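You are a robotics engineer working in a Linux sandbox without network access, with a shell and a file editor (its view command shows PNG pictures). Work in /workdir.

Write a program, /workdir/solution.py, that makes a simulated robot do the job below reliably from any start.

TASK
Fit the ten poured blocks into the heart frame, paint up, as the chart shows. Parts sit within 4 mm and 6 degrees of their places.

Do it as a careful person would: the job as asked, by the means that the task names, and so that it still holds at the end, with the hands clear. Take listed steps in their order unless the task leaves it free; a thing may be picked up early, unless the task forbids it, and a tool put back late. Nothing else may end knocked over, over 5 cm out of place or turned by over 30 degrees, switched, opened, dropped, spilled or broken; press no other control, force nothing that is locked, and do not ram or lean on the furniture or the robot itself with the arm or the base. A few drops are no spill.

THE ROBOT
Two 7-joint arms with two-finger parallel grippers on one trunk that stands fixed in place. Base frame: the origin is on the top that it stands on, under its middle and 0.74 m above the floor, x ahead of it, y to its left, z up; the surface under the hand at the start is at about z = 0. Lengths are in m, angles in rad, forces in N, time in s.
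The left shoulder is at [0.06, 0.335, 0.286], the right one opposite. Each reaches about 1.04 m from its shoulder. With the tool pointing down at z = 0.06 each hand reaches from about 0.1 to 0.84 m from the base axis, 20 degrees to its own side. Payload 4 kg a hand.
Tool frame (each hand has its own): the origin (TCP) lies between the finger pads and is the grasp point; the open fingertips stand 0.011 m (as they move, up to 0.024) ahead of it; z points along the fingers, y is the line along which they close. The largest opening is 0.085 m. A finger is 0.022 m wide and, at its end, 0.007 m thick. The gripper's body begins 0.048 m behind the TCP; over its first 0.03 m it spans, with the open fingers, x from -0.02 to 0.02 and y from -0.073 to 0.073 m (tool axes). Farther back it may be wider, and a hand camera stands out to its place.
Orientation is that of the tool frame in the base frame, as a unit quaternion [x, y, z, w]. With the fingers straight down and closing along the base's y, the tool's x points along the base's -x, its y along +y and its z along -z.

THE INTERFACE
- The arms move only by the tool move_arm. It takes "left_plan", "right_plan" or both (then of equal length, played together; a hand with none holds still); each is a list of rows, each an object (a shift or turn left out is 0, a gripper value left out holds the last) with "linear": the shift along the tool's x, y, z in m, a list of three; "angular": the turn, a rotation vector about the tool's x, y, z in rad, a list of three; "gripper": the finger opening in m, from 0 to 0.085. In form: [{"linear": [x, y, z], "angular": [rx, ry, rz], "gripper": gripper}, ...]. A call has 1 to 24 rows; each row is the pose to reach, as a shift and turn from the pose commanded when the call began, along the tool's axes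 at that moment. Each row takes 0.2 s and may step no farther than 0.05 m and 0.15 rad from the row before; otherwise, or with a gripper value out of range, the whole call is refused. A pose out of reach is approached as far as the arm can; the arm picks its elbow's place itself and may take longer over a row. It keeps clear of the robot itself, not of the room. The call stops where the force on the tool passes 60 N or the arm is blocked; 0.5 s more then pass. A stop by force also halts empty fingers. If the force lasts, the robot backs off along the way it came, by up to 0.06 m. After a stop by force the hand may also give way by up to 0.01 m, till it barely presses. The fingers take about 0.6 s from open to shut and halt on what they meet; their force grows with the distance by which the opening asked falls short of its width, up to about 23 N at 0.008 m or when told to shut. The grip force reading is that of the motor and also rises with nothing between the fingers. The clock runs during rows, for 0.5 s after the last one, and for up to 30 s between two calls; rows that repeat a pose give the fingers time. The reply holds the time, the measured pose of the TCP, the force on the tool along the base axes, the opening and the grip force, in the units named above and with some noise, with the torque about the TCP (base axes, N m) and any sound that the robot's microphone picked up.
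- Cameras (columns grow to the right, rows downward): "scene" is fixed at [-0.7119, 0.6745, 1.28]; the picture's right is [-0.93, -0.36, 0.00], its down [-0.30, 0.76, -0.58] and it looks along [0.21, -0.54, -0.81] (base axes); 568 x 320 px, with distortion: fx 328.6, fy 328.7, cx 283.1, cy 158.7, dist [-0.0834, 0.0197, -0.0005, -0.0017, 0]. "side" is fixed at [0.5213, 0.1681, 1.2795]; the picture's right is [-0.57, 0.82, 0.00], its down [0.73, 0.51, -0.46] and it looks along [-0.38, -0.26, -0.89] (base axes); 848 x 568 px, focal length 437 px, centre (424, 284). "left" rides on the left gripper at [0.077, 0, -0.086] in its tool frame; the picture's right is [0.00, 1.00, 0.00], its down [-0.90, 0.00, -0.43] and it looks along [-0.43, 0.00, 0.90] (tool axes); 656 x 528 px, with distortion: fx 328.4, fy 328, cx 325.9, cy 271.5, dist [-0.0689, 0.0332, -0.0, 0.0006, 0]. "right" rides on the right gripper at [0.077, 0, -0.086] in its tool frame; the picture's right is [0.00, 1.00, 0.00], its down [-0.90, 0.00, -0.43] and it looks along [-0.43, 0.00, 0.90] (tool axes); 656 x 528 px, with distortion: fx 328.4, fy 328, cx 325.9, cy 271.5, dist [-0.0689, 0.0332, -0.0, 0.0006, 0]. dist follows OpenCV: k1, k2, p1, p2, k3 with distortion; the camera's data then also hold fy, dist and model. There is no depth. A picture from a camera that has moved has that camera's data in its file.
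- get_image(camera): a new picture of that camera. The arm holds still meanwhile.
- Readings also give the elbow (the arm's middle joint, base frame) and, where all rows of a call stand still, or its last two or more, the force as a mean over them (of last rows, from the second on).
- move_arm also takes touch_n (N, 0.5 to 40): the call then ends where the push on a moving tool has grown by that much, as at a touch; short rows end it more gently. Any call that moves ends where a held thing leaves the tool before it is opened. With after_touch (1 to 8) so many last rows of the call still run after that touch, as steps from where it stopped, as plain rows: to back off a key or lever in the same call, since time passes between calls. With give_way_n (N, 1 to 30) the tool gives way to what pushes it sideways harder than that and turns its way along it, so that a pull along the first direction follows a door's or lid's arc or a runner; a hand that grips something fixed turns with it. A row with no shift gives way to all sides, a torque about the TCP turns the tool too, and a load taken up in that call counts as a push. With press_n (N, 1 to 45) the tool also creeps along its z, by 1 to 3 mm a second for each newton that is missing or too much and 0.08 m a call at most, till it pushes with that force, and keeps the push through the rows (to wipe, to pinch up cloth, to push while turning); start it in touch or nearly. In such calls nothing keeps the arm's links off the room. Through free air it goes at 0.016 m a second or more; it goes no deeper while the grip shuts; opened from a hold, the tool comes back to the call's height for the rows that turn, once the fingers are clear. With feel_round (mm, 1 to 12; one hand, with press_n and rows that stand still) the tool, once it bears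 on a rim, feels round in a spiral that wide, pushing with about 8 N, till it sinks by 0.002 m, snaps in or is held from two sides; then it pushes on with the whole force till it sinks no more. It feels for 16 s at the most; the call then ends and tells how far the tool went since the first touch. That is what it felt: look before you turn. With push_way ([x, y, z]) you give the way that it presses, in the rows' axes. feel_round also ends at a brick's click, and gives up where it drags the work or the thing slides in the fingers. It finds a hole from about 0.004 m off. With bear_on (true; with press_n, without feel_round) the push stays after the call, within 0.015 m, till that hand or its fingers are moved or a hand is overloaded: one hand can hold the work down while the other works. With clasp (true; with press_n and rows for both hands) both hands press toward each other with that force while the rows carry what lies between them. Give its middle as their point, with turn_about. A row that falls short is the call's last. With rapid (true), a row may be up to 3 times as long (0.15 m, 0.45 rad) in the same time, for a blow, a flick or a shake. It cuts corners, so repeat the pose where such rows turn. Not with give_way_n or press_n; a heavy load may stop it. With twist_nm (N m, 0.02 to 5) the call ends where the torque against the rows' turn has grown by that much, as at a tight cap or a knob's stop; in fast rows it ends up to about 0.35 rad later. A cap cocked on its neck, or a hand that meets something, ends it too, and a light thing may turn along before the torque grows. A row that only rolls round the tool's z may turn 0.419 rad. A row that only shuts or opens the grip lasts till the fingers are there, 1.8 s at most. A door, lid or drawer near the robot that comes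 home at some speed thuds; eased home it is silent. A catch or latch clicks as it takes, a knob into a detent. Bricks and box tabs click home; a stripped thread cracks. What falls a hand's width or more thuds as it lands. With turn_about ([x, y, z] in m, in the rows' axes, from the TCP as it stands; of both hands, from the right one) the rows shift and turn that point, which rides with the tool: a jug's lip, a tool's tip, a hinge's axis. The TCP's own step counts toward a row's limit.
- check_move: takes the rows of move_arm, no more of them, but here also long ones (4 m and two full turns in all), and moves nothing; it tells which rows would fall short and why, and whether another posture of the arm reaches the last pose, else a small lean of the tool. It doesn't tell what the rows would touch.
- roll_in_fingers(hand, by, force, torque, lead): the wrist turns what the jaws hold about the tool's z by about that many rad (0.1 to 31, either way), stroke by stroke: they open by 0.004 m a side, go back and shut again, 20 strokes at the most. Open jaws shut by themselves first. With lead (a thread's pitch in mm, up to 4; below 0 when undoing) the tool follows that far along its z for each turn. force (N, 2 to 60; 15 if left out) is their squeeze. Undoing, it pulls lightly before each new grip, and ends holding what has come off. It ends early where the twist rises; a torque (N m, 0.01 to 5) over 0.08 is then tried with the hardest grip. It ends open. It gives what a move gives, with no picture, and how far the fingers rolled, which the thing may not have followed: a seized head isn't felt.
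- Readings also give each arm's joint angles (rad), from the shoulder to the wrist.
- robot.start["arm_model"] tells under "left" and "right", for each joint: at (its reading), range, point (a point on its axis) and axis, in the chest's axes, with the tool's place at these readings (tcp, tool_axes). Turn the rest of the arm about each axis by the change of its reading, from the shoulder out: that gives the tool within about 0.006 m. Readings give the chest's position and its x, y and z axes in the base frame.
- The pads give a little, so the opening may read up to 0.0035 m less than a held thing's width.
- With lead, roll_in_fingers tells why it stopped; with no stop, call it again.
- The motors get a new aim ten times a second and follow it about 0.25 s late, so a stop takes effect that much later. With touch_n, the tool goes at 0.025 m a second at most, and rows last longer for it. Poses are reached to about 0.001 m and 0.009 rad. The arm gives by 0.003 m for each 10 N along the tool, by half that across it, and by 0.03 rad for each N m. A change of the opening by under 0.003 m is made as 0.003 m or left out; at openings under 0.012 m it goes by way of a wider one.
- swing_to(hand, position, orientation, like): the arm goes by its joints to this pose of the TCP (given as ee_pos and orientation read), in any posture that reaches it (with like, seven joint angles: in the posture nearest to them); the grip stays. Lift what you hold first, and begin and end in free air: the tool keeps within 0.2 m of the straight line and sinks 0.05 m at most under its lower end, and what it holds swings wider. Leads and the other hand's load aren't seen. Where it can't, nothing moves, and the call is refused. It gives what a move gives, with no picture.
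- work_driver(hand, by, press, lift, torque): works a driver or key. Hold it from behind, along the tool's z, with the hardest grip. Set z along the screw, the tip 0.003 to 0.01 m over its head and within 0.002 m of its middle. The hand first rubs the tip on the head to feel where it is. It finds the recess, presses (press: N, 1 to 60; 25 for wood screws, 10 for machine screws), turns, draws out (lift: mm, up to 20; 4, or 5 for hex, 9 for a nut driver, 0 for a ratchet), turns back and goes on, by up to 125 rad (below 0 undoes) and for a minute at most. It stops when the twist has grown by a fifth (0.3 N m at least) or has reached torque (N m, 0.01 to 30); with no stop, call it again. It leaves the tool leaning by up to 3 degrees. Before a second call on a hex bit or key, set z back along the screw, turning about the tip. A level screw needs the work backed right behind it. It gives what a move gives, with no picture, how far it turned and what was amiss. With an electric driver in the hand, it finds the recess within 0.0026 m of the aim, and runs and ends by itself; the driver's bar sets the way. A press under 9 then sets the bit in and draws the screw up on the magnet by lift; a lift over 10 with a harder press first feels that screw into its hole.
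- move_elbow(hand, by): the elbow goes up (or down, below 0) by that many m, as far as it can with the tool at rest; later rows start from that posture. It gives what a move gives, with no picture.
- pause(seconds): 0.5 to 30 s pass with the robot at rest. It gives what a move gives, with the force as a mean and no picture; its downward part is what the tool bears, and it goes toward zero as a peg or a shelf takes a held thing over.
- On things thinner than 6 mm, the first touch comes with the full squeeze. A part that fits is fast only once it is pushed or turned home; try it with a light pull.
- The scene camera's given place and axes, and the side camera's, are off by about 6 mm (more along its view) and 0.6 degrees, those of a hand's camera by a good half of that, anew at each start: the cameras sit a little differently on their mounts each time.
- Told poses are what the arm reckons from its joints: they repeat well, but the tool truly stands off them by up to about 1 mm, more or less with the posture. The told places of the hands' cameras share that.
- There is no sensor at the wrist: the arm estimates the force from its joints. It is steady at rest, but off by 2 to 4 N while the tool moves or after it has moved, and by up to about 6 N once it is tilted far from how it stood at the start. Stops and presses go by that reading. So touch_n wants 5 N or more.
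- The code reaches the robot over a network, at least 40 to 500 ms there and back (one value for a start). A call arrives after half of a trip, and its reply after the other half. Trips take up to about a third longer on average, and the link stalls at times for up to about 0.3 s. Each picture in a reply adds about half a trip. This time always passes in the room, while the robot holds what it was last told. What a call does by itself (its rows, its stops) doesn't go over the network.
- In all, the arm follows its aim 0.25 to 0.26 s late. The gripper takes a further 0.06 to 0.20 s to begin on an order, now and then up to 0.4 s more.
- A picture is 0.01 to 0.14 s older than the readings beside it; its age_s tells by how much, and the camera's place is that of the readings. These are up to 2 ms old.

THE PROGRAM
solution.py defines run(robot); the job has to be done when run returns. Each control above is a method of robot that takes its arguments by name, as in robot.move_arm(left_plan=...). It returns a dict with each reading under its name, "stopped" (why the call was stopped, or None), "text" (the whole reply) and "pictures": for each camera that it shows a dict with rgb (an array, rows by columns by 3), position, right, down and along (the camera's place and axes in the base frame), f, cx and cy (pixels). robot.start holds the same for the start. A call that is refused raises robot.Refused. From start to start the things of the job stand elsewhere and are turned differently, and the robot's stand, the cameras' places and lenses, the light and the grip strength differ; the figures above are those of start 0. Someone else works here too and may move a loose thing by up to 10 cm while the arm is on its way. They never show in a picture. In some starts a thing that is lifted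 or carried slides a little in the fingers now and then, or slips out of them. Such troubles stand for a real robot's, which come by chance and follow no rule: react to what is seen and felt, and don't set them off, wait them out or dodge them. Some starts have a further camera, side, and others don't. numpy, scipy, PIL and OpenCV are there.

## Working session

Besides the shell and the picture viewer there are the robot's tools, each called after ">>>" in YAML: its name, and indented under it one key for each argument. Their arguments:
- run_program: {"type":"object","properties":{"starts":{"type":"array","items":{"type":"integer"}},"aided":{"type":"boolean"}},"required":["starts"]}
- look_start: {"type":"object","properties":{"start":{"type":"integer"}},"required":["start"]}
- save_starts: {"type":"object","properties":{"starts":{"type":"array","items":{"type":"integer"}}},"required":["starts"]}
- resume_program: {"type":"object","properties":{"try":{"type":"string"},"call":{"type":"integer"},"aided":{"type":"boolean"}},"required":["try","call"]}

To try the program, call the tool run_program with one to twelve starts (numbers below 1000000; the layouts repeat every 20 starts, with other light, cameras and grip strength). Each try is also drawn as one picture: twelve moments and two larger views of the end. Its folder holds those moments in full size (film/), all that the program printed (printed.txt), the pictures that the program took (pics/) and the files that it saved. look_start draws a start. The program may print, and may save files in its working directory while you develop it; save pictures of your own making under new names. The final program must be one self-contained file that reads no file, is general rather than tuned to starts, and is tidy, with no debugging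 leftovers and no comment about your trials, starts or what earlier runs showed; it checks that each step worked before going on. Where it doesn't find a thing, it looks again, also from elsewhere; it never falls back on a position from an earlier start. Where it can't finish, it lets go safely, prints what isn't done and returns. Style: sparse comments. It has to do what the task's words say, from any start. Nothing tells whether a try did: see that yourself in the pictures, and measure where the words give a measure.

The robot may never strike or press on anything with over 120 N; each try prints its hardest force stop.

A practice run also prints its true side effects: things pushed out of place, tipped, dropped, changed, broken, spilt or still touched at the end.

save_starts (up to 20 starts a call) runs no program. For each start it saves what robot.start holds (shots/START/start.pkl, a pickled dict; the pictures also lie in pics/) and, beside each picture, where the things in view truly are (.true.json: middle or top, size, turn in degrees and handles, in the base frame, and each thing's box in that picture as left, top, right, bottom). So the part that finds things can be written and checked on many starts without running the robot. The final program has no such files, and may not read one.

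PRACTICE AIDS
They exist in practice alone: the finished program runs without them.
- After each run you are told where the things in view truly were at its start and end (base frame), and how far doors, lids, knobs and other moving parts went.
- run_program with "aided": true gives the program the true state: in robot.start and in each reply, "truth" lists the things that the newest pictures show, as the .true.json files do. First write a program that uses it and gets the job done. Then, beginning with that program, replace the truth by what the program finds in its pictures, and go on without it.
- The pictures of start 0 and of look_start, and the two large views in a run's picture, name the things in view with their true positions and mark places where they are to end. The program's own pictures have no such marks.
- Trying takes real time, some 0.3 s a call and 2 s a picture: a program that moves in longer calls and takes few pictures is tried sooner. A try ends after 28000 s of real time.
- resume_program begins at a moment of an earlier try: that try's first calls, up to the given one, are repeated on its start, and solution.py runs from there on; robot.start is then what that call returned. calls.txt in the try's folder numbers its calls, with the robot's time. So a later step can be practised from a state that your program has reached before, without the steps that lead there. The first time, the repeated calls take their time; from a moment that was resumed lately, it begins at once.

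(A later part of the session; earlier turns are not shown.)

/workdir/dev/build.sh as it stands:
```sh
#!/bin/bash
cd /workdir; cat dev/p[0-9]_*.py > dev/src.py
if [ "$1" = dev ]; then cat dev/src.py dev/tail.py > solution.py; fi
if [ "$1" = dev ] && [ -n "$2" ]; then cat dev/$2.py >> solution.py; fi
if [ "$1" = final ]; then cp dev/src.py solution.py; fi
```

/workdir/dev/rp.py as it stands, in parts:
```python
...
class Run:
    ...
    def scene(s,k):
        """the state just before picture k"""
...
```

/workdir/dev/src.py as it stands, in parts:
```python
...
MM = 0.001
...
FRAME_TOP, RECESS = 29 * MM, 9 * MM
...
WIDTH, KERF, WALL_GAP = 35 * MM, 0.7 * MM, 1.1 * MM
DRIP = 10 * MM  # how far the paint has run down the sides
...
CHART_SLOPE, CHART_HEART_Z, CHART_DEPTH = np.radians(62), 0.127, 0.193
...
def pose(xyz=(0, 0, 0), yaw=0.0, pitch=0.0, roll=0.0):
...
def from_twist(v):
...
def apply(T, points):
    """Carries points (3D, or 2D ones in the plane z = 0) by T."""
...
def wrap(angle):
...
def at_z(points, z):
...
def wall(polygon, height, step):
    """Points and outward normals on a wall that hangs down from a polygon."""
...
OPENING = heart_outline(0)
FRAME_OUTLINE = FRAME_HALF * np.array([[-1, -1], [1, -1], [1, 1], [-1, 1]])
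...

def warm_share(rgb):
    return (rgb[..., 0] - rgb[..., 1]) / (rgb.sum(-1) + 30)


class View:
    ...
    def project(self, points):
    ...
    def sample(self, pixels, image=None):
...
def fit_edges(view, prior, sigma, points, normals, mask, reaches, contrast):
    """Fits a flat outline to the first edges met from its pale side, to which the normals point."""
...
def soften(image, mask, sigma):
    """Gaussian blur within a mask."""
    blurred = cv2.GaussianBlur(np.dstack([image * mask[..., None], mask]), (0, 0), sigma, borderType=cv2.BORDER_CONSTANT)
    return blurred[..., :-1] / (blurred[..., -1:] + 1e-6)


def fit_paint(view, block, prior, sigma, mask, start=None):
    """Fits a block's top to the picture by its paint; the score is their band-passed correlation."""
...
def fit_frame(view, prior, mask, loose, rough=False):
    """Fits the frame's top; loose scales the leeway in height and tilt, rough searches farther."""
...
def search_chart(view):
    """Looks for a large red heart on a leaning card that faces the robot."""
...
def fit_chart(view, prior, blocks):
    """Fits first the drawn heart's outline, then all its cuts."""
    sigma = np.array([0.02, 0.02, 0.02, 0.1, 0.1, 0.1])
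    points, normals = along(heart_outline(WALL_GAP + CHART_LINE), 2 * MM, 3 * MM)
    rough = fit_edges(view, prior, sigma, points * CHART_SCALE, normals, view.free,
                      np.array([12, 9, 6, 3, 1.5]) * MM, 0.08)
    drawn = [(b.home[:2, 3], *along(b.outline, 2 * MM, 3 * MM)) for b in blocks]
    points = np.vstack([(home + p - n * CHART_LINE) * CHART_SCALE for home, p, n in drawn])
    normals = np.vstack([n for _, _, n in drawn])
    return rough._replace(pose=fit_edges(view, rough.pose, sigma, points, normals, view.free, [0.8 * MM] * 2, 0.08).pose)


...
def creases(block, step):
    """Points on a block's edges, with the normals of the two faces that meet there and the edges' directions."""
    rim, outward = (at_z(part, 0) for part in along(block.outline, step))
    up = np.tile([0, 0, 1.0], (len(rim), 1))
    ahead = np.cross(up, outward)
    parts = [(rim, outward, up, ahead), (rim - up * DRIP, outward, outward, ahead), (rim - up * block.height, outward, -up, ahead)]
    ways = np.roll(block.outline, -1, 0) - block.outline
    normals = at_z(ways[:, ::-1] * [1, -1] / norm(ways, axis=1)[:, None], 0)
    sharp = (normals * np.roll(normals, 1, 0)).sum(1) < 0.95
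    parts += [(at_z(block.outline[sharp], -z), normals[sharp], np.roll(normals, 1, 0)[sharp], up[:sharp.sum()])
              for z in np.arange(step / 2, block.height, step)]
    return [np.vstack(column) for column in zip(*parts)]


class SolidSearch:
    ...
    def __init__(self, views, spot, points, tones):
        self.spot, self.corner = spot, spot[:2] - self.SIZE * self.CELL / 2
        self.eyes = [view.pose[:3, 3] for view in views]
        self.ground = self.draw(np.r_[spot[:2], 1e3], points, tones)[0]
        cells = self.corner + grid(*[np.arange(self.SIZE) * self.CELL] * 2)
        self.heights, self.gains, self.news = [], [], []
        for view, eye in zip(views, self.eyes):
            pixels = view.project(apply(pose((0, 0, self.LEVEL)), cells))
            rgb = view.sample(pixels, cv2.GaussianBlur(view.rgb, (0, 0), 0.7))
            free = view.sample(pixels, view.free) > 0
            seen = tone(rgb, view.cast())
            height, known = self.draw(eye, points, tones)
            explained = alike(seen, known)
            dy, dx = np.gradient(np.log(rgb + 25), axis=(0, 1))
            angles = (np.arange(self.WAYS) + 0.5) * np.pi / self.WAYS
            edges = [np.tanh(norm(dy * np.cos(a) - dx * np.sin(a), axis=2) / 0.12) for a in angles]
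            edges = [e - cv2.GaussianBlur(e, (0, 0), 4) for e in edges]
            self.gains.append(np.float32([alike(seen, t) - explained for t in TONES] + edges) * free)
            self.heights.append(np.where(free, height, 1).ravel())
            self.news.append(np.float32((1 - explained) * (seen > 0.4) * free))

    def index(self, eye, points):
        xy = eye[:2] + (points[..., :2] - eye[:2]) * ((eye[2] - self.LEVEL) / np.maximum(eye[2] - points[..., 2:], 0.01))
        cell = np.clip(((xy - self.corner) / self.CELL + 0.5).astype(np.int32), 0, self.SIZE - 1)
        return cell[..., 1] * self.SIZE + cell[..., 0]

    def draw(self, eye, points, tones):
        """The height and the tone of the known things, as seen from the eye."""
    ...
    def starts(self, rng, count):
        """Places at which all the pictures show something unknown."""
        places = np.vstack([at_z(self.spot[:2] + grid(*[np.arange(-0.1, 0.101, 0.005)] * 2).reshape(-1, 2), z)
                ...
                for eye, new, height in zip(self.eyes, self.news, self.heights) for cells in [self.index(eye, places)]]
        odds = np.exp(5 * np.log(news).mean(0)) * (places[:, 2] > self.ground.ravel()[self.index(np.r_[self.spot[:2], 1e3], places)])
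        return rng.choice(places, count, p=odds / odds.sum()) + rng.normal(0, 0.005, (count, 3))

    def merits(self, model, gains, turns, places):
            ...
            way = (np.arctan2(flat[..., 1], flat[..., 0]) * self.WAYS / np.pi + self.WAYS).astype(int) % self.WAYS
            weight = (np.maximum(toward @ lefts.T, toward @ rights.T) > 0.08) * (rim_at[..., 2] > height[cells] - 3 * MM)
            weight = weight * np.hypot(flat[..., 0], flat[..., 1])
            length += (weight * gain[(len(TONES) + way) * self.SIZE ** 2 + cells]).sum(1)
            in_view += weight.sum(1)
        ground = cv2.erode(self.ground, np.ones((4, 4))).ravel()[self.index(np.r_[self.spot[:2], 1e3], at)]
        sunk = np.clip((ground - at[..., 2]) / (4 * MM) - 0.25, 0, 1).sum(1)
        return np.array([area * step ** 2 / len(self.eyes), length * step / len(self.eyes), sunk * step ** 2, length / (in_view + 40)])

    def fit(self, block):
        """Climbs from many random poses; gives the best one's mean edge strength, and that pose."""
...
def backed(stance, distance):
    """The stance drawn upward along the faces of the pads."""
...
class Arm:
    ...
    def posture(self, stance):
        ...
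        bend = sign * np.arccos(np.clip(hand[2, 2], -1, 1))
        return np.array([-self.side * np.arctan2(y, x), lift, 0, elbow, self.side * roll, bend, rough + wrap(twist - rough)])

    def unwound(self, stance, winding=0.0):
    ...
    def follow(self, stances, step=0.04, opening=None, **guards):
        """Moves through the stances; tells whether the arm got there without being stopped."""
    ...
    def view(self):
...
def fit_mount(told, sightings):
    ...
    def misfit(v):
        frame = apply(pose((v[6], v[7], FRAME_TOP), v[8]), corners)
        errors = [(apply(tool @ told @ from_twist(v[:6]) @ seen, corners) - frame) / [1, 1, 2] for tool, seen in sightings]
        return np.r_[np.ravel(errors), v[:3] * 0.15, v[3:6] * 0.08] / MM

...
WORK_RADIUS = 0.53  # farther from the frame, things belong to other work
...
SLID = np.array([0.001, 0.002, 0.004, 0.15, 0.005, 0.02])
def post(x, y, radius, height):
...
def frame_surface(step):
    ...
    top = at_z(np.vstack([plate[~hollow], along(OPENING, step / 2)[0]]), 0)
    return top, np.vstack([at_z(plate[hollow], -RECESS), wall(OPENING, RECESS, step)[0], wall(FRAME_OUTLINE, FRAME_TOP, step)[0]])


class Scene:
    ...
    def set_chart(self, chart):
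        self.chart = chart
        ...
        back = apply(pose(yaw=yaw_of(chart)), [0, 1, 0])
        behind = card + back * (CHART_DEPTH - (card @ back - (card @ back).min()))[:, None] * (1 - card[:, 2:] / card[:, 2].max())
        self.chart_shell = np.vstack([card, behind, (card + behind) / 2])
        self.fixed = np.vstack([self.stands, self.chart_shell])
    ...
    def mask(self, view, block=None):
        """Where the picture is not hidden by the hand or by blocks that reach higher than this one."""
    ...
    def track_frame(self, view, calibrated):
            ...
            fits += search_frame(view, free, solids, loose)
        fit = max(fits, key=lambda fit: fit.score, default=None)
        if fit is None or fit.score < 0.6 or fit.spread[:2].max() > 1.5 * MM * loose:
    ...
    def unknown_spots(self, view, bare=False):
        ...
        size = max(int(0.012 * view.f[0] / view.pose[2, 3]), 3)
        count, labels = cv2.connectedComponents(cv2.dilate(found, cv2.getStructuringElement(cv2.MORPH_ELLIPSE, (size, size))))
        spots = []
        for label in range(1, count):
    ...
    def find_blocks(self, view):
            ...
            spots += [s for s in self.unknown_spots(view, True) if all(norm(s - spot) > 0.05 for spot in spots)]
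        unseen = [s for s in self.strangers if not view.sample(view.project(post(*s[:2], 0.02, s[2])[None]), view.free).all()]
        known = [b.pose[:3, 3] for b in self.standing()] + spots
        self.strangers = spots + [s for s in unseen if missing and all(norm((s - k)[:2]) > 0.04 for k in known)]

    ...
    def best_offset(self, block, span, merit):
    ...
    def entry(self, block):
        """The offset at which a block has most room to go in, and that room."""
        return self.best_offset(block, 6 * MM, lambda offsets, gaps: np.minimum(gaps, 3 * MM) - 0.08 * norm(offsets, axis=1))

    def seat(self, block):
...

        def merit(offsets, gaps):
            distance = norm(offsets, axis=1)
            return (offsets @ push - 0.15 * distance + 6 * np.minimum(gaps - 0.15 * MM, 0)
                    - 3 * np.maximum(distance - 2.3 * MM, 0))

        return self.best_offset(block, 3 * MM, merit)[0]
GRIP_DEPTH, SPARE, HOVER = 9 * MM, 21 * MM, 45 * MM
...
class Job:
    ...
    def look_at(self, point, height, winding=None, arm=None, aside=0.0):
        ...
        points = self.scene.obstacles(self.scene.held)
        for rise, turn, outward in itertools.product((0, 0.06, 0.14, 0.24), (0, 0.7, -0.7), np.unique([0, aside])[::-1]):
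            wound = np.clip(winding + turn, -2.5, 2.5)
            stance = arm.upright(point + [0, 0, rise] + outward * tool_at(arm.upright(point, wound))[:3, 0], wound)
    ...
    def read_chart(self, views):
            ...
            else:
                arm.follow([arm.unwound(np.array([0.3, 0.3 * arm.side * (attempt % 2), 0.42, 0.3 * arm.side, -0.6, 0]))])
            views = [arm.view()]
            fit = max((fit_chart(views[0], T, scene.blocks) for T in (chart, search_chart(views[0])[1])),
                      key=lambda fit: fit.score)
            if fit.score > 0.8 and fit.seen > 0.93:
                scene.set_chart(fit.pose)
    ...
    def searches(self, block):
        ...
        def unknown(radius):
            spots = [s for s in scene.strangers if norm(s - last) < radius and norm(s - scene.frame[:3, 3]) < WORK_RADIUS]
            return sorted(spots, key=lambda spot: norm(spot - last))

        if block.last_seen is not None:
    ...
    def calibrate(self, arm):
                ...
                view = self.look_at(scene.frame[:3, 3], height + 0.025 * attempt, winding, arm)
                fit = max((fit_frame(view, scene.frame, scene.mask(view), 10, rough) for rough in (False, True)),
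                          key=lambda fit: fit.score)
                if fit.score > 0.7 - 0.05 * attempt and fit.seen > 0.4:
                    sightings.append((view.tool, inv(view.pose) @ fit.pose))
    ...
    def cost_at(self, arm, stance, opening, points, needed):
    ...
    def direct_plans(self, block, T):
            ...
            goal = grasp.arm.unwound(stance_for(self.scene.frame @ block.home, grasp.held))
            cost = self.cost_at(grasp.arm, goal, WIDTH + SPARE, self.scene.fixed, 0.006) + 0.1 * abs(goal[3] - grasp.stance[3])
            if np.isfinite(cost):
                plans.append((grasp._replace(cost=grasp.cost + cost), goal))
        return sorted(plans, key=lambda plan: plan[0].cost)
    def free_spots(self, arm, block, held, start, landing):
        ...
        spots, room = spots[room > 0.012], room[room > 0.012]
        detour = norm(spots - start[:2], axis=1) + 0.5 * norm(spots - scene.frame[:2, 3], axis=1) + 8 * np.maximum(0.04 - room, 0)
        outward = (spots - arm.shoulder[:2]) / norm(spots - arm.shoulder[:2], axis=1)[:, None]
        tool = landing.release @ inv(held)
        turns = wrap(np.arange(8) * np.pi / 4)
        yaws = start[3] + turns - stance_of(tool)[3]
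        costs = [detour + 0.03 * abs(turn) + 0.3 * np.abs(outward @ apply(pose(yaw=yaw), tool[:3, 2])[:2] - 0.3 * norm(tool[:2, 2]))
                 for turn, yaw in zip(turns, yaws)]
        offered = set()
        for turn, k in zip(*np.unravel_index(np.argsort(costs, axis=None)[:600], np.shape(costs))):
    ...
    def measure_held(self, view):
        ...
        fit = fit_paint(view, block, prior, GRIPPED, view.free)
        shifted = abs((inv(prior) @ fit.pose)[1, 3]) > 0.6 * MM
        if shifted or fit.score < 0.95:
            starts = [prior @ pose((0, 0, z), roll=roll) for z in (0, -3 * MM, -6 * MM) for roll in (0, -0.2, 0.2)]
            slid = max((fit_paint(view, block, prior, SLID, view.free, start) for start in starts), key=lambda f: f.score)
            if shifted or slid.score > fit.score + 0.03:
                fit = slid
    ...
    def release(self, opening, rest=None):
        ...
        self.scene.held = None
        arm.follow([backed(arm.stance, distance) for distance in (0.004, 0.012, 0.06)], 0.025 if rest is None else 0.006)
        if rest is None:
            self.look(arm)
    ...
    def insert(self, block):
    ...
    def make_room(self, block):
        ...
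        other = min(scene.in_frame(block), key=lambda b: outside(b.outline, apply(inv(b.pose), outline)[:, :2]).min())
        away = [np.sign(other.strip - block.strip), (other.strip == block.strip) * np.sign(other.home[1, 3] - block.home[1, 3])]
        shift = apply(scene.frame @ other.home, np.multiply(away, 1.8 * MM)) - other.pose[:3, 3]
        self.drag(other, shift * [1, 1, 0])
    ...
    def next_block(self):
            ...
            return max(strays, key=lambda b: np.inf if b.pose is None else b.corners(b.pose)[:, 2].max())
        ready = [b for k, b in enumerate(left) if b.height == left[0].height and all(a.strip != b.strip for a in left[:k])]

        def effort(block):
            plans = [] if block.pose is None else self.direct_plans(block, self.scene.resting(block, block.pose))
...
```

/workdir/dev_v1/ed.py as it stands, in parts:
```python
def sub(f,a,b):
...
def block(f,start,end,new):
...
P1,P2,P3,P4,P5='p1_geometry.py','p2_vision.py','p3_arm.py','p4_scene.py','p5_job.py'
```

```bash
cd /workdir && rm -rf dev_v2 && mkdir dev_v2 && cp dev/p[0-9]_*.py dev_v2/ && cat dev/ed.py && grep -n "1e3" dev/p2_x_solid.py && python3 - <<'E'
import sys; sys.path.insert(0,'dev')
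from ed import *
PX='dev/p2_x_solid.py'
sub(P2,'''    blurred = cv2.GaussianBlur(np.dstack([image * mask[..., None], mask]), (0, 0), sigma, borderType=cv2.BORDER_CONSTANT)
''','''    weighted = np.dstack([image * mask[..., None], mask])
    blurred = cv2.GaussianBlur(weighted, (0, 0), sigma, borderType=cv2.BORDER_CONSTANT)
''')
sub(P2,'''    return rough._replace(pose=fit_edges(view, rough.pose, sigma, points, normals, view.free, [0.8 * MM] * 2, 0.08).pose)
''','''    fine = fit_edges(view, rough.pose, sigma, points, normals, view.free, [0.8 * MM] * 2, 0.08)
    return rough._replace(pose=fine.pose)
''')
sub(PX,'''    parts = [(rim, outward, up, ahead), (rim - up * DRIP, outward, outward, ahead), (rim - up * block.height, outward, -up, ahead)]
''','''    parts = [(rim - up * depth, outward, other, ahead)
             for depth, other in ((0, up), (DRIP, outward), (block.height, -up))]
''')
sub(PX,'''        xy = eye[:2] + (points[..., :2] - eye[:2]) * ((eye[2] - self.LEVEL) / np.maximum(eye[2] - points[..., 2:], 0.01))
''','''        scale = (eye[2] - self.LEVEL) / np.maximum(eye[2] - points[..., 2:], 0.01)
        xy = eye[:2] + (points[..., :2] - eye[:2]) * scale
''')
sub(PX,'''        self.eyes = [view.pose[:3, 3] for view in views]
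        self.ground = self.draw(np.r_[spot[:2], 1e3], points, tones)[0]
''','''        self.eyes, self.zenith = [view.pose[:3, 3] for view in views], np.r_[spot[:2], 1e3]
        self.ground = self.draw(self.zenith, points, tones)[0]
''')
sub(PX,'''        odds = np.exp(5 * np.log(news).mean(0)) * (places[:, 2] > self.ground.ravel()[self.index(np.r_[self.spot[:2], 1e3], places)])
''','''        odds = np.exp(5 * np.log(news).mean(0)) * (places[:, 2] > self.ground.ravel()[self.index(self.zenith, places)])
''')
sub(PX,'''self.index(np.r_[self.spot[:2], 1e3], at)''','''self.index(self.zenith, at)''')
sub(PX,'''            weight = (np.maximum(toward @ lefts.T, toward @ rights.T) > 0.08) * (rim_at[..., 2] > height[cells] - 3 * MM)
            weight = weight * np.hypot(flat[..., 0], flat[..., 1])
''','''            facing = np.maximum(toward @ lefts.T, toward @ rights.T) > 0.08
            weight = facing * (rim_at[..., 2] > height[cells] - 3 * MM) * np.hypot(flat[..., 0], flat[..., 1])
''')
sub(PX,'''        return np.array([area * step ** 2 / len(self.eyes), length * step / len(self.eyes), sunk * step ** 2, length / (in_view + 40)])
''','''        count = len(self.eyes)
        return np.array([area * step ** 2 / count, length * step / count, sunk * step ** 2, length / (in_view + 40)])
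''')
sub(P3,'''        return np.array([-self.side * np.arctan2(y, x), lift, 0, elbow, self.side * roll, bend, rough + wrap(twist - rough)])
''','''        swing = -self.side * np.arctan2(y, x)
        return np.array([swing, lift, 0, elbow, self.side * roll, bend, rough + wrap(twist - rough)])
''')
sub(P3,'''        errors = [(apply(tool @ told @ from_twist(v[:6]) @ seen, corners) - frame) / [1, 1, 2] for tool, seen in sightings]
''','''        mount = told @ from_twist(v[:6])
        errors = [(apply(tool @ mount @ seen, corners) - frame) / [1, 1, 2] for tool, seen in sightings]
''')
sub(P4,'''    return top, np.vstack([at_z(plate[hollow], -RECESS), wall(OPENING, RECESS, step)[0], wall(FRAME_OUTLINE, FRAME_TOP, step)[0]])
''','''    walls = wall(OPENING, RECESS, step)[0], wall(FRAME_OUTLINE, FRAME_TOP, step)[0]
    return top, np.vstack([at_z(plate[hollow], -RECESS), *walls])
''')
sub(P4,'''        behind = card + back * (CHART_DEPTH - (card @ back - (card @ back).min()))[:, None] * (1 - card[:, 2:] / card[:, 2].max())
''','''        depth = CHART_DEPTH - (card @ back - (card @ back).min())
        behind = card + back * depth[:, None] * (1 - card[:, 2:] / card[:, 2].max())
''')
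sub(P4,'''        count, labels = cv2.connectedComponents(cv2.dilate(found, cv2.getStructuringElement(cv2.MORPH_ELLIPSE, (size, size))))
''','''        disc = cv2.getStructuringElement(cv2.MORPH_ELLIPSE, (size, size))
        count, labels = cv2.connectedComponents(cv2.dilate(found, disc))
''')
sub(P4,'''        unseen = [s for s in self.strangers if not view.sample(view.project(post(*s[:2], 0.02, s[2])[None]), view.free).all()]
''','''        unseen = [s for s in self.strangers
                  if not view.sample(view.project(post(*s[:2], 0.02, s[2])[None]), view.free).all()]
''')
sub(P4,'''        return self.best_offset(block, 6 * MM, lambda offsets, gaps: np.minimum(gaps, 3 * MM) - 0.08 * norm(offsets, axis=1))
''','''        def merit(offsets, gaps):
            return np.minimum(gaps, 3 * MM) - 0.08 * norm(offsets, axis=1)

        return self.best_offset(block, 6 * MM, merit)
''')
sub(P5,'''        for rise, turn, outward in itertools.product((0, 0.06, 0.14, 0.24), (0, 0.7, -0.7), np.unique([0, aside])[::-1]):
''','''        outwards = (aside, 0) if aside else (0,)
        for rise, turn, outward in itertools.product((0, 0.06, 0.14, 0.24), (0, 0.7, -0.7), outwards):
''')
sub(P5,'''                arm.follow([arm.unwound(np.array([0.3, 0.3 * arm.side * (attempt % 2), 0.42, 0.3 * arm.side, -0.6, 0]))])
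''','''                stance = np.array([0.3, 0.3 * arm.side * (attempt % 2), 0.42, 0.3 * arm.side, -0.6, 0])
                arm.follow([arm.unwound(stance)])
''')
sub(P5,'''            spots = [s for s in scene.strangers if norm(s - last) < radius and norm(s - scene.frame[:3, 3]) < WORK_RADIUS]
            return sorted(spots, key=lambda spot: norm(spot - last))
''','''            spots = [s for s in scene.strangers if norm(s - scene.frame[:3, 3]) < WORK_RADIUS]
            return sorted((s for s in spots if norm(s - last) < radius), key=lambda spot: norm(spot - last))
''')
sub(P5,'''            cost = self.cost_at(grasp.arm, goal, WIDTH + SPARE, self.scene.fixed, 0.006) + 0.1 * abs(goal[3] - grasp.stance[3])
''','''            cost = self.cost_at(grasp.arm, goal, WIDTH + SPARE, self.scene.fixed, 0.006)
            cost += 0.1 * abs(goal[3] - grasp.stance[3])
''')
sub(P5,'''        detour = norm(spots - start[:2], axis=1) + 0.5 * norm(spots - scene.frame[:2, 3], axis=1) + 8 * np.maximum(0.04 - room, 0)
''','''        detour = norm(spots - start[:2], axis=1) + 0.5 * norm(spots - scene.frame[:2, 3], axis=1)
        detour += 8 * np.maximum(0.04 - room, 0)
''')
sub(P5,'''        costs = [detour + 0.03 * abs(turn) + 0.3 * np.abs(outward @ apply(pose(yaw=yaw), tool[:3, 2])[:2] - 0.3 * norm(tool[:2, 2]))
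                 for turn, yaw in zip(turns, yaws)]
''','''        leans = [outward @ apply(pose(yaw=yaw), tool[:3, 2])[:2] - 0.3 * norm(tool[:2, 2]) for yaw in yaws]
        costs = [detour + 0.03 * abs(turn) + 0.3 * np.abs(lean) for turn, lean in zip(turns, leans)]
''')
sub(P5,'''        shifted = abs((inv(prior) @ fit.pose)[1, 3]) > 0.6 * MM
        if shifted or fit.score < 0.95:''','''        moved = abs((inv(prior) @ fit.pose)[1, 3]) > 0.6 * MM
        if moved or fit.score < 0.95:''')
sub(P5,'''            slid = max((fit_paint(view, block, prior, SLID, view.free, start) for start in starts), key=lambda f: f.score)
            if shifted or slid''','''            slid = best_fit(fit_paint(view, block, prior, SLID, view.free, start) for start in starts)
            if moved or slid''')
sub(P2,'''def warm_share(rgb):''','''def best_fit(fits):
    return max(fits, key=lambda fit: fit.score, default=None)


def warm_share(rgb):''')
sub(P4,'''        fit = max(fits, key=lambda fit: fit.score, default=None)''','''        fit = best_fit(fits)''')
sub(P5,'''            fit = max((fit_chart(views[0], T, scene.blocks) for T in (chart, search_chart(views[0])[1])),
                      key=lambda fit: fit.score)
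''','''            fit = best_fit(fit_chart(views[0], T, scene.blocks) for T in (chart, search_chart(views[0])[1]))
''')
sub(P5,'''                fit = max((fit_frame(view, scene.frame, scene.mask(view), 10, rough) for rough in (False, True)),
                          key=lambda fit: fit.score)
''','''                fit = best_fit(fit_frame(view, scene.frame, scene.mask(view), 10, rough) for rough in (False, True))
''')
sub(P5,'''        arm.follow([backed(arm.stance, distance) for distance in (0.004, 0.012, 0.06)], 0.025 if rest is None else 0.006)
''','''        arm.follow([backed(arm.stance, way) for way in (0.004, 0.012, 0.06)], 0.025 if rest is None else 0.006)
''')
sub(P5,'''        away = [np.sign(other.strip - block.strip), (other.strip == block.strip) * np.sign(other.home[1, 3] - block.home[1, 3])]
''','''        away = np.sign(other.home[:2, 3] - block.home[:2, 3]) * [1, other.strip == block.strip]
''')
sub(P5,'np.multiply(away, 1.8 * MM)','away * 1.8 * MM')
sub(P5,'''        ready = [b for k, b in enumerate(left) if b.height == left[0].height and all(a.strip != b.strip for a in left[:k])]
''','''        ready = [b for k, b in enumerate(left)
                 if b.height == left[0].height and all(a.strip != b.strip for a in left[:k])]
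''')
E
dev/build.sh dev h_frame; awk 'length>120' dev/src.py; python3 /tmp/t.py | head -12
```

```text
def sub(f,a,b):
    f='/workdir/dev/'+f; s=open(f).read(); assert s.count(a)==1,(s.count(a),a); open(f,'w').write(s.replace(a,b))
def block(f,start,end,new):
    f='/workdir/dev/'+f; s=open(f).read(); assert s.count(start)==1,(s.count(start),start); i=s.index(start); j=s.index(end,i+1) if end else len(s); open(f,'w').write(s[:i]+new+s[j:])
P1,P2,P3,P4,P5='p1_geometry.py','p2_vision.py','p3_arm.py','p4_scene.py','p5_job.py'
56:        self.ground = self.draw(np.r_[spot[:2], 1e3], points, tones)[0]
92:        odds = np.exp(5 * np.log(news).mean(0)) * (places[:, 2] > self.ground.ravel()[self.index(np.r_[self.spot[:2], 1e3], places)])
114:        ground = cv2.erode(self.ground, np.ones((4, 4))).ravel()[self.index(np.r_[self.spot[:2], 1e3], at)]
    parts = [(rim, outward, up, ahead), (rim - up * DRIP, outward, outward, ahead), (rim - up * block.height, outward, -up, ahead)]
        xy = eye[:2] + (points[..., :2] - eye[:2]) * ((eye[2] - self.LEVEL) / np.maximum(eye[2] - points[..., 2:], 0.01))
        odds = np.exp(5 * np.log(news).mean(0)) * (places[:, 2] > self.ground.ravel()[self.index(np.r_[self.spot[:2], 1e3], places)])
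            weight = (np.maximum(toward @ lefts.T, toward @ rights.T) > 0.08) * (rim_at[..., 2] > height[cells] - 3 * MM)
        return np.array([area * step ** 2 / len(self.eyes), length * step / len(self.eyes), sunk * step ** 2, length / (in_view + 40)])
        return np.array([-self.side * np.arctan2(y, x), lift, 0, elbow, self.side * roll, bend, rough + wrap(twist - rough)])
        errors = [(apply(tool @ told @ from_twist(v[:6]) @ seen, corners) - frame) / [1, 1, 2] for tool, seen in sightings]
    return top, np.vstack([at_z(plate[hollow], -RECESS), wall(OPENING, RECESS, step)[0], wall(FRAME_OUTLINE, FRAME_TOP, step)[0]])
        behind = card + back * (CHART_DEPTH - (card @ back - (card @ back).min()))[:, None] * (1 - card[:, 2:] / card[:, 2].max())
        count, labels = cv2.connectedComponents(cv2.dilate(found, cv2.getStructuringElement(cv2.MORPH_ELLIPSE, (size, size))))
        unseen = [s for s in self.strangers if not view.sample(view.project(post(*s[:2], 0.02, s[2])[None]), view.free).all()]
        return self.best_offset(block, 6 * MM, lambda offsets, gaps: np.minimum(gaps, 3 * MM) - 0.08 * norm(offsets, axis=1))
        for rise, turn, outward in itertools.product((0, 0.06, 0.14, 0.24), (0, 0.7, -0.7), np.unique([0, aside])[::-1]):
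                arm.follow([arm.unwound(np.array([0.3, 0.3 * arm.side * (attempt % 2), 0.42, 0.3 * arm.side, -0.6, 0]))])
            spots = [s for s in scene.strangers if norm(s - last) < radius and norm(s - scene.frame[:3, 3]) < WORK_RADIUS]
            cost = self.cost_at(grasp.arm, goal, WIDTH + SPARE, self.scene.fixed, 0.006) + 0.1 * abs(goal[3] - grasp.stance[3])
        detour = norm(spots - start[:2], axis=1) + 0.5 * norm(spots - scene.frame[:2, 3], axis=1) + 8 * np.maximum(0.04 - room, 0)
        costs = [detour + 0.03 * abs(turn) + 0.3 * np.abs(outward @ apply(pose(yaw=yaw), tool[:3, 2])[:2] - 0.3 * norm(tool[:2, 2]))
            slid = max((fit_paint(view, block, prior, SLID, view.free, start) for start in starts), key=lambda f: f.score)
        arm.follow([backed(arm.stance, distance) for distance in (0.004, 0.012, 0.06)], 0.025 if rest is None else 0.006)
        away = [np.sign(other.strip - block.strip), (other.strip == block.strip) * np.sign(other.home[1, 3] - block.home[1, 3])]
        ready = [b for k, b in enumerate(left) if b.height == left[0].height and all(a.strip != b.strip for a in left[:k])]
173 True [ 390.16 -201.62   28.97]
174 True [ 390.48 -201.77   28.92]
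175 False [ 390.48 -201.77   28.92]
176 True [ 390.34 -201.51   29.23]
177 True [ 390.44 -201.6    28.78]
178 True [ 390.17 -202.14   28.44]
180 True [ 400.01 -201.86   28.81]
105 True
110 True
125 True
146 True
8 3 0 risk 7.4 tilt 0.56 span 62Traceback (most recent call last):
  File "<stdin>", line 12, in <module>
  File "/workdir/dev/ed.py", line 2, in sub
    f='/workdir/dev/'+f; s=open(f).read(); assert s.count(a)==1,(s.count(a),a); open(f,'w').write(s.replace(a,b))
                           ~~~~^^^
FileNotFoundError: [Errno 2] No such file or directory: '/workdir/dev/dev/p2_x_solid.py'
```

```bash
cd /workdir && python3 - <<'E'
import sys; sys.path.insert(0,'dev')
from ed import *
PX='p2_x_solid.py'
sub(PX,'''    parts = [(rim, outward, up, ahead), (rim - up * DRIP, outward, outward, ahead), (rim - up * block.height, outward, -up, ahead)]
''','''    parts = [(rim - up * depth, outward, other, ahead)
             for depth, other in ((0, up), (DRIP, outward), (block.height, -up))]
''')
sub(PX,'''        xy = eye[:2] + (points[..., :2] - eye[:2]) * ((eye[2] - self.LEVEL) / np.maximum(eye[2] - points[..., 2:], 0.01))
''','''        scale = (eye[2] - self.LEVEL) / np.maximum(eye[2] - points[..., 2:], 0.01)
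        xy = eye[:2] + (points[..., :2] - eye[:2]) * scale
''')
sub(PX,'''        self.eyes = [view.pose[:3, 3] for view in views]
        self.ground = self.draw(np.r_[spot[:2], 1e3], points, tones)[0]
''','''        self.eyes, self.zenith = [view.pose[:3, 3] for view in views], np.r_[spot[:2], 1e3]
        self.ground = self.draw(self.zenith, points, tones)[0]
''')
sub(PX,'''self.index(np.r_[self.spot[:2], 1e3], places)''','''self.index(self.zenith, places)''')
sub(PX,'''self.index(np.r_[self.spot[:2], 1e3], at)''','''self.index(self.zenith, at)''')
sub(PX,'''            weight = (np.maximum(toward @ lefts.T, toward @ rights.T) > 0.08) * (rim_at[..., 2] > height[cells] - 3 * MM)
            weight = weight * np.hypot(flat[..., 0], flat[..., 1])
''','''            facing = np.maximum(toward @ lefts.T, toward @ rights.T) > 0.08
            weight = facing * (rim_at[..., 2] > height[cells] - 3 * MM) * np.hypot(flat[..., 0], flat[..., 1])
''')
sub(PX,'''        return np.array([area * step ** 2 / len(self.eyes), length * step / len(self.eyes), sunk * step ** 2, length / (in_view + 40)])
''','''        count = len(self.eyes)
        return np.array([area * step ** 2 / count, length * step / count, sunk * step ** 2, length / (in_view + 40)])
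''')
sub(P3,'''        return np.array([-self.side * np.arctan2(y, x), lift,''','''        swing = -self.side * np.arctan2(y, x)
        return np.array([swing, lift,''')
sub(P3,'''        errors = [(apply(tool @ told @ from_twist(v[:6]) @ seen,''','''        mount = told @ from_twist(v[:6])
        errors = [(apply(tool @ mount @ seen,''')
sub(P4,'''    return top, np.vstack([at_z(plate[hollow], -RECESS), wall(OPENING, RECESS, step)[0], wall(FRAME_OUTLINE, FRAME_TOP, step)[0]])
''','''    walls = wall(OPENING, RECESS, step)[0], wall(FRAME_OUTLINE, FRAME_TOP, step)[0]
    return top, np.vstack([at_z(plate[hollow], -RECESS), *walls])
''')
sub(P4,'''        behind = card + back * (CHART_DEPTH - (card @ back - (card @ back).min()))[:, None]''','''        depth = CHART_DEPTH - (card @ back - (card @ back).min())
        behind = card + back * depth[:, None]''')
sub(P4,'''        count, labels = cv2.connectedComponents(cv2.dilate(found, cv2.getStructuringElement(cv2.MORPH_ELLIPSE, (size, size))))
''','''        disc = cv2.getStructuringElement(cv2.MORPH_ELLIPSE, (size, size))
        count, labels = cv2.connectedComponents(cv2.dilate(found, disc))
''')
sub(P4,'''        unseen = [s for s in self.strangers if not''','''        unseen = [s for s in self.strangers
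                  if not''')
sub(P4,'''        return self.best_offset(block, 6 * MM, lambda offsets, gaps: np.minimum(gaps, 3 * MM) - 0.08 * norm(offsets, axis=1))
''','''        def merit(offsets, gaps):
            return np.minimum(gaps, 3 * MM) - 0.08 * norm(offsets, axis=1)

        return self.best_offset(block, 6 * MM, merit)
''')
sub(P5,'''        for rise, turn, outward in itertools.product((0, 0.06, 0.14, 0.24), (0, 0.7, -0.7), np.unique([0, aside])[::-1]):
''','''        outwards = (aside, 0) if aside else (0,)
        for rise, turn, outward in itertools.product((0, 0.06, 0.14, 0.24), (0, 0.7, -0.7), outwards):
''')
sub(P5,'''                arm.follow([arm.unwound(np.array([0.3, 0.3 * arm.side * (attempt % 2), 0.42, 0.3 * arm.side, -0.6, 0]))])
''','''                stance = np.array([0.3, 0.3 * arm.side * (attempt % 2), 0.42, 0.3 * arm.side, -0.6, 0])
                arm.follow([arm.unwound(stance)])
''')
sub(P5,'''            spots = [s for s in scene.strangers if norm(s - last) < radius and norm(s - scene.frame[:3, 3]) < WORK_RADIUS]
            return sorted(spots, key=lambda spot: norm(spot - last))
''','''            spots = [s for s in scene.strangers if norm(s - scene.frame[:3, 3]) < WORK_RADIUS]
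            return sorted((s for s in spots if norm(s - last) < radius), key=lambda spot: norm(spot - last))
''')
sub(P5,''' self.scene.fixed, 0.006) + 0.1 * abs(goal[3] - grasp.stance[3])
''',''' self.scene.fixed, 0.006)
            cost += 0.1 * abs(goal[3] - grasp.stance[3])
''')
sub(P5,''' axis=1) + 8 * np.maximum(0.04 - room, 0)
''',''' axis=1)
        detour += 8 * np.maximum(0.04 - room, 0)
''')
sub(P5,'''        costs = [detour + 0.03 * abs(turn) + 0.3 * np.abs(outward @ apply(pose(yaw=yaw), tool[:3, 2])[:2] - 0.3 * norm(tool[:2, 2]))
                 for turn, yaw in zip(turns, yaws)]
''','''        leans = [outward @ apply(pose(yaw=yaw), tool[:3, 2])[:2] - 0.3 * norm(tool[:2, 2]) for yaw in yaws]
        costs = [detour + 0.03 * abs(turn) + 0.3 * np.abs(lean) for turn, lean in zip(turns, leans)]
''')
sub(P5,'''        shifted = abs((inv(prior) @ fit.pose)[1, 3]) > 0.6 * MM
        if shifted or fit.score < 0.95:''','''        moved = abs((inv(prior) @ fit.pose)[1, 3]) > 0.6 * MM
        if moved or fit.score < 0.95:''')
sub(P5,'''            slid = max((fit_paint(view, block, prior, SLID, view.free, start) for start in starts), key=lambda f: f.score)
            if shifted or slid''','''            slid = best_fit(fit_paint(view, block, prior, SLID, view.free, start) for start in starts)
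            if moved or slid''')
sub(P2,'''def warm_share(rgb):''','''def best_fit(fits):
    return max(fits, key=lambda fit: fit.score, default=None)


def warm_share(rgb):''')
sub(P4,'''        fit = max(fits, key=lambda fit: fit.score, default=None)''','''        fit = best_fit(fits)''')
sub(P5,'''            fit = max((fit_chart(views[0], T, scene.blocks) for T in (chart, search_chart(views[0])[1])),
                      key=lambda fit: fit.score)
''','''            fit = best_fit(fit_chart(views[0], T, scene.blocks) for T in (chart, search_chart(views[0])[1]))
''')
sub(P5,'''                fit = max((fit_frame(view, scene.frame, scene.mask(view), 10, rough) for rough in (False, True)),
                          key=lambda fit: fit.score)
''','''                fit = best_fit(fit_frame(view, scene.frame, scene.mask(view), 10, rough) for rough in (False, True))
''')
sub(P5,'''backed(arm.stance, distance) for distance in (0.004''','''backed(arm.stance, way) for way in (0.004''')
sub(P5,'''        away = [np.sign(other.strip - block.strip), (other.strip == block.strip) * np.sign(other.home[1, 3] - block.home[1, 3])]
''','''        away = np.sign(other.home[:2, 3] - block.home[:2, 3]) * [1, other.strip == block.strip]
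''')
sub(P5,'np.multiply(away, 1.8 * MM)','away * 1.8 * MM')
sub(P5,'''        ready = [b for k, b in enumerate(left) if b.height''','''        ready = [b for k, b in enumerate(left)
                 if b.height''')
E
dev/build.sh dev h_frame; awk 'length>120' dev/src.py; python3 /tmp/t.py | head -3
```

```text
173 True [ 390.16 -201.62   28.97]
174 True [ 390.48 -201.77   28.92]
175 False [ 390.48 -201.77   28.92]
```

>>> run_program:
  starts: [12,15,18,19,9,11]

```text
start 12: the program ran to its end; ended at 475 s after 257 calls; force stops 0; side effects: none; picture: runs/018_start12/film.png
truly, at the start (base frame, m): heart frame middle [0.374, -0.228, 0.015], turned -93.0 degrees; low poured block middle [0.572, -0.508, 0.01], turned 31.0 degrees; medium poured block middle [0.403, 0.177, 0.016], turned 119.0 degrees; medium poured block middle [0.224, -0.453, 0.016], turned -139.0 degrees; medium poured block middle [0.168, -0.038, 0.016], turned -118.0 degrees; tall poured block middle [0.424, -0.418, 0.021], turned 76.0 degrees; tall poured block middle [0.188, -0.169, 0.021], turned 8.0 degrees; medium poured block middle [0.21, -0.357, 0.016], turned 23.0 degrees; medium poured block middle [0.45, 0.065, 0.016], turned -164.0 degrees; medium poured block middle [0.293, -0.413, 0.016], turned -173.0 degrees; low poured block middle [0.327, -0.062, 0.01], turned 85.0 degrees; heart chart middle [0.631, -0.211, 0.133], turned -89.0 degrees
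truly, at the end (base frame, m): heart frame middle [0.374, -0.228, 0.015], turned -93.0 degrees; low poured block middle [0.404, -0.157, 0.03], turned -94.0 degrees; medium poured block middle [0.347, -0.189, 0.036], turned -93.0 degrees; medium poured block middle [0.398, -0.192, 0.036], turned -93.0 degrees; medium poured block middle [0.435, -0.195, 0.036], turned -93.0 degrees; tall poured block middle [0.34, -0.226, 0.041], turned -93.0 degrees; tall poured block middle [0.411, -0.23, 0.041], turned -93.0 degrees; medium poured block middle [0.341, -0.262, 0.036], turned -94.0 degrees; medium poured block middle [0.389, -0.266, 0.036], turned -93.0 degrees; medium poured block middle [0.429, -0.268, 0.036], turned -94.0 degrees; low poured block middle [0.396, -0.302, 0.03], turned -93.0 degrees; heart chart middle [0.631, -0.211, 0.133], turned -89.0 degrees
FRAME SHIFT 1 0.067
FRAME SHIFT 5 0.082
middle right medium block: the lift was cut short
FRAME SHIFT 3 0.035
middle left medium block: the move was cut short
All ten blocks are in their places.
robot time 475 real 374 cpu 30 pics 81

start 15: the program ran to its end; ended at 410 s after 248 calls; force stops 0; side effects: none; picture: runs/018_start15/film.png
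truly, at the start (base frame, m): heart frame middle [0.368, -0.1, 0.015], turned -90.0 degrees; low poured block middle [0.174, -0.247, 0.01], turned -164.0 degrees; medium poured block middle [0.176, 0.156, 0.016], turned -137.0 degrees; medium poured block middle [0.259, -0.35, 0.016], turned -11.0 degrees; medium poured block middle [0.247, 0.07, 0.016], turned -101.0 degrees; tall poured block middle [0.18, -0.125, 0.021], turned 28.0 degrees; tall poured block middle [0.424, 0.201, 0.021], turned 102.0 degrees; medium poured block middle [0.334, -0.256, 0.016], turned -67.0 degrees; medium poured block middle [0.163, 0.063, 0.016], turned -5.0 degrees; medium poured block middle [0.454, -0.303, 0.016], turned -150.0 degrees; low poured block middle [0.437, 0.095, 0.01], turned -142.0 degrees; heart chart middle [0.612, -0.106, 0.133], turned -88.0 degrees
truly, at the end (base frame, m): heart frame middle [0.368, -0.1, 0.015], turned -90.0 degrees; low poured block middle [0.394, -0.028, 0.03], turned -90.0 degrees; medium poured block middle [0.339, -0.063, 0.036], turned -90.0 degrees; medium poured block middle [0.39, -0.063, 0.036], turned -90.0 degrees; medium poured block middle [0.427, -0.063, 0.036], turned -90.0 degrees; tall poured block middle [0.334, -0.101, 0.041], turned -90.0 degrees; tall poured block middle [0.406, -0.1, 0.041], turned -90.0 degrees; medium poured block middle [0.338, -0.137, 0.036], turned -90.0 degrees; medium poured block middle [0.384, -0.137, 0.036], turned -90.0 degrees; medium poured block middle [0.424, -0.137, 0.036], turned -90.0 degrees; low poured block middle [0.394, -0.173, 0.03], turned -90.0 degrees; heart chart middle [0.612, -0.106, 0.133], turned -88.0 degrees; yellow collar middle [0.268, -0.66, 0.006], turned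 -90.0 degrees; steel stopper middle [0.411, -0.656, 0.04], turned -90.0 degrees; purple collar middle [0.333, -0.655, 0.006], turned -90.0 degrees; red collar middle [0.278, -0.725, 0.006], turned -90.0 degrees
FRAME SHIFT 0 0.040
FRAME SHIFT 2 0.021
middle right medium block: the block has been moved
FRAME SHIFT 4 0.095
lower tall block: the fingers did not close on the block's faces
All ten blocks are in their places.
robot time 410 real 330 cpu 31 pics 80

start 18: the program ran to its end; ended at 459 s after 284 calls; force stops 0; side effects: none; picture: runs/018_start18/film.png
truly, at the start (base frame, m): heart frame middle [0.405, -0.011, 0.015], turned 85.0 degrees; low poured block middle [0.483, -0.26, 0.01], turned 174.0 degrees; medium poured block middle [0.179, -0.029, 0.016], turned -49.0 degrees; medium poured block middle [0.37, -0.418, 0.016], turned -159.0 degrees; medium poured block middle [0.314, 0.144, 0.016], turned 94.0 degrees; tall poured block middle [0.194, -0.354, 0.021], turned -94.0 degrees; tall poured block middle [0.221, 0.099, 0.021], turned 24.0 degrees; medium poured block middle [0.175, -0.18, 0.016], turned -137.0 degrees; medium poured block middle [0.393, 0.308, 0.016], turned 180.0 degrees; medium poured block middle [0.378, -0.205, 0.016], turned 166.0 degrees; low poured block middle [0.279, 0.225, 0.01], turned -62.0 degrees; heart chart middle [0.632, 0.0, 0.133], turned -90.0 degrees
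truly, at the end (base frame, m): heart frame middle [0.405, -0.011, 0.015], turned 85.0 degrees; low poured block middle [0.373, -0.081, 0.03], turned 85.0 degrees; medium poured block middle [0.431, -0.05, 0.036], turned 85.0 degrees; medium poured block middle [0.38, -0.045, 0.036], turned 84.0 degrees; medium poured block middle [0.343, -0.042, 0.036], turned 85.0 degrees; tall poured block middle [0.439, -0.014, 0.041], turned 85.0 degrees; tall poured block middle [0.367, -0.008, 0.041], turned 85.0 degrees; medium poured block middle [0.438, 0.023, 0.036], turned 85.0 degrees; medium poured block middle [0.392, 0.028, 0.036], turned 86.0 degrees; medium poured block middle [0.352, 0.031, 0.036], turned 85.0 degrees; low poured block middle [0.386, 0.064, 0.03], turned 85.0 degrees; heart chart middle [0.632, 0.0, 0.133], turned -90.0 degrees; yellow collar middle [0.268, -0.56, 0.006], turned -90.0 degrees; red collar middle [0.278, -0.625, 0.006], turned -90.0 degrees; steel stopper middle [0.411, -0.556, 0.04], turned -90.0 degrees; purple collar middle [0.333, -0.555, 0.006], turned -90.0 degrees
FRAME SHIFT 4 0.052
FRAME SHIFT 6 0.036
lower right medium block: the move was cut short
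FRAME SHIFT 9 0.095
All ten blocks are in their places.
robot time 459 real 390 cpu 42 pics 88

start 19: the program ran to its end; ended at 458 s after 266 calls; force stops 0; side effects: none; picture: runs/018_start19/film.png
truly, at the start (base frame, m): heart frame middle [0.321, -0.121, 0.015], turned -168.0 degrees; low poured block middle [0.516, -0.398, 0.01], turned 162.0 degrees; medium poured block middle [0.148, 0.103, 0.016], turned -146.0 degrees; medium poured block middle [0.174, -0.367, 0.016], turned 101.0 degrees; medium poured block middle [0.462, 0.267, 0.016], turned 41.0 degrees; tall poured block middle [0.36, -0.309, 0.021], turned -150.0 degrees; tall poured block middle [0.264, 0.084, 0.021], turned -19.0 degrees; medium poured block middle [0.259, -0.388, 0.016], turned 72.0 degrees; medium poured block middle [0.308, 0.242, 0.016], turned 29.0 degrees; medium poured block middle [0.181, -0.287, 0.016], turned -57.0 degrees; low poured block middle [0.411, 0.107, 0.01], turned -162.0 degrees; heart chart middle [0.582, -0.1, 0.133], turned -90.0 degrees
truly, at the end (base frame, m): heart frame middle [0.321, -0.121, 0.015], turned -168.0 degrees; low poured block middle [0.397, -0.131, 0.03], turned -168.0 degrees; medium poured block middle [0.351, -0.085, 0.036], turned -168.0 degrees; medium poured block middle [0.361, -0.135, 0.036], turned -168.0 degrees; medium poured block middle [0.369, -0.172, 0.036], turned -168.0 degrees; tall poured block middle [0.315, -0.088, 0.041], turned -168.0 degrees; tall poured block middle [0.329, -0.158, 0.041], turned -168.0 degrees; medium poured block middle [0.279, -0.099, 0.036], turned -168.0 degrees; medium poured block middle [0.289, -0.145, 0.036], turned -167.0 degrees; medium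 poured block middle [0.297, -0.184, 0.036], turned -168.0 degrees; low poured block middle [0.256, -0.161, 0.03], turned -168.0 degrees; heart chart middle [0.582, -0.1, 0.133], turned -90.0 degrees
FRAME SHIFT 1 0.076
FRAME SHIFT 2 0.037
FRAME SHIFT 6 0.090
lower right medium block: the fingers met something on the way down
All ten blocks are in their places.
robot time 458 real 380 cpu 34 pics 83

start 9: the program ran to its end; ended at 466 s after 262 calls; force stops 0; side effects: none; picture: runs/018_start9/film.png
truly, at the start (base frame, m): heart frame middle [0.328, -0.122, 0.015], turned -114.0 degrees; low poured block middle [0.535, -0.435, 0.01], turned -21.0 degrees; medium poured block middle [0.24, 0.083, 0.016], turned 80.0 degrees; medium poured block middle [0.29, -0.342, 0.016], turned -174.0 degrees; medium poured block middle [0.337, 0.133, 0.016], turned 146.0 degrees; tall poured block middle [0.373, -0.38, 0.021], turned -163.0 degrees; tall poured block middle [0.135, -0.049, 0.021], turned 174.0 degrees; medium poured block middle [0.188, -0.337, 0.016], turned 173.0 degrees; medium poured block middle [0.15, 0.108, 0.016], turned 75.0 degrees; medium poured block middle [0.298, -0.481, 0.016], turned 52.0 degrees; low poured block middle [0.429, 0.11, 0.01], turned -16.0 degrees; heart chart middle [0.582, -0.15, 0.133], turned -90.0 degrees
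truly, at the end (base frame, m): heart frame middle [0.328, -0.122, 0.015], turned -114.0 degrees; low poured block middle [0.38, -0.066, 0.03], turned -114.0 degrees; medium poured block middle [0.316, -0.077, 0.036], turned -114.0 degrees; medium poured block middle [0.363, -0.097, 0.036], turned -114.0 degrees; medium poured block middle [0.397, -0.112, 0.036], turned -114.0 degrees; tall poured block middle [0.297, -0.108, 0.041], turned -113.0 degrees; tall poured block middle [0.363, -0.137, 0.041], turned -114.0 degrees; medium poured block middle [0.287, -0.144, 0.036], turned -114.0 degrees; medium poured block middle [0.329, -0.163, 0.036], turned -114.0 degrees; medium poured block middle [0.365, -0.178, 0.036], turned -114.0 degrees; low poured block middle [0.322, -0.198, 0.03], turned -114.0 degrees; heart chart middle [0.582, -0.15, 0.133], turned -90.0 degrees
FRAME SHIFT 0 0.075
FRAME SHIFT 3 0.065
FRAME SHIFT 7 0.073
lower right medium block: the spot is not free
All ten blocks are in their places.
robot time 466 real 388 cpu 42 pics 83

start 11: the program ran to its end; ended at 561 s after 288 calls; force stops 0; side effects: none; picture: runs/018_start11/film.png
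truly, at the start (base frame, m): heart frame middle [0.384, -0.079, 0.015], turned -90.0 degrees; low poured block middle [0.466, -0.308, 0.01], turned -28.0 degrees; medium poured block middle [0.153, 0.136, 0.016], turned 4.0 degrees; medium poured block middle [0.153, -0.283, 0.016], turned -158.0 degrees; medium poured block middle [0.367, 0.089, 0.016], turned 68.0 degrees; tall poured block middle [0.35, -0.307, 0.021], turned 73.0 degrees; tall poured block middle [0.197, -0.121, 0.021], turned -174.0 degrees; medium poured block middle [0.241, -0.389, 0.016], turned -9.0 degrees; medium poured block middle [0.196, -0.034, 0.016], turned 63.0 degrees; medium poured block middle [0.254, -0.27, 0.016], turned 56.0 degrees; low poured block middle [0.426, 0.202, 0.01], turned -19.0 degrees; heart chart middle [0.633, -0.092, 0.133], turned -90.0 degrees
truly, at the end (base frame, m): heart frame middle [0.384, -0.079, 0.015], turned -90.0 degrees; low poured block middle [0.409, -0.006, 0.03], turned -90.0 degrees; medium poured block middle [0.355, -0.042, 0.036], turned -90.0 degrees; medium poured block middle [0.406, -0.042, 0.036], turned -89.0 degrees; medium poured block middle [0.443, -0.041, 0.036], turned -90.0 degrees; tall poured block middle [0.349, -0.079, 0.041], turned -90.0 degrees; tall poured block middle [0.422, -0.079, 0.041], turned -89.0 degrees; medium poured block middle [0.355, -0.116, 0.036], turned -89.0 degrees; medium poured block middle [0.401, -0.116, 0.036], turned -89.0 degrees; medium poured block middle [0.441, -0.115, 0.036], turned -89.0 degrees; low poured block middle [0.41, -0.151, 0.03], turned -89.0 degrees; heart chart middle [0.633, -0.092, 0.133], turned -90.0 degrees
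FRAME SHIFT 0 0.068
left low block: the block sits badly in the fingers
FRAME SHIFT 6 0.078
FRAME SHIFT 4 0.036
All ten blocks are in their places.
robot time 561 real 438 cpu 36 pics 87
```

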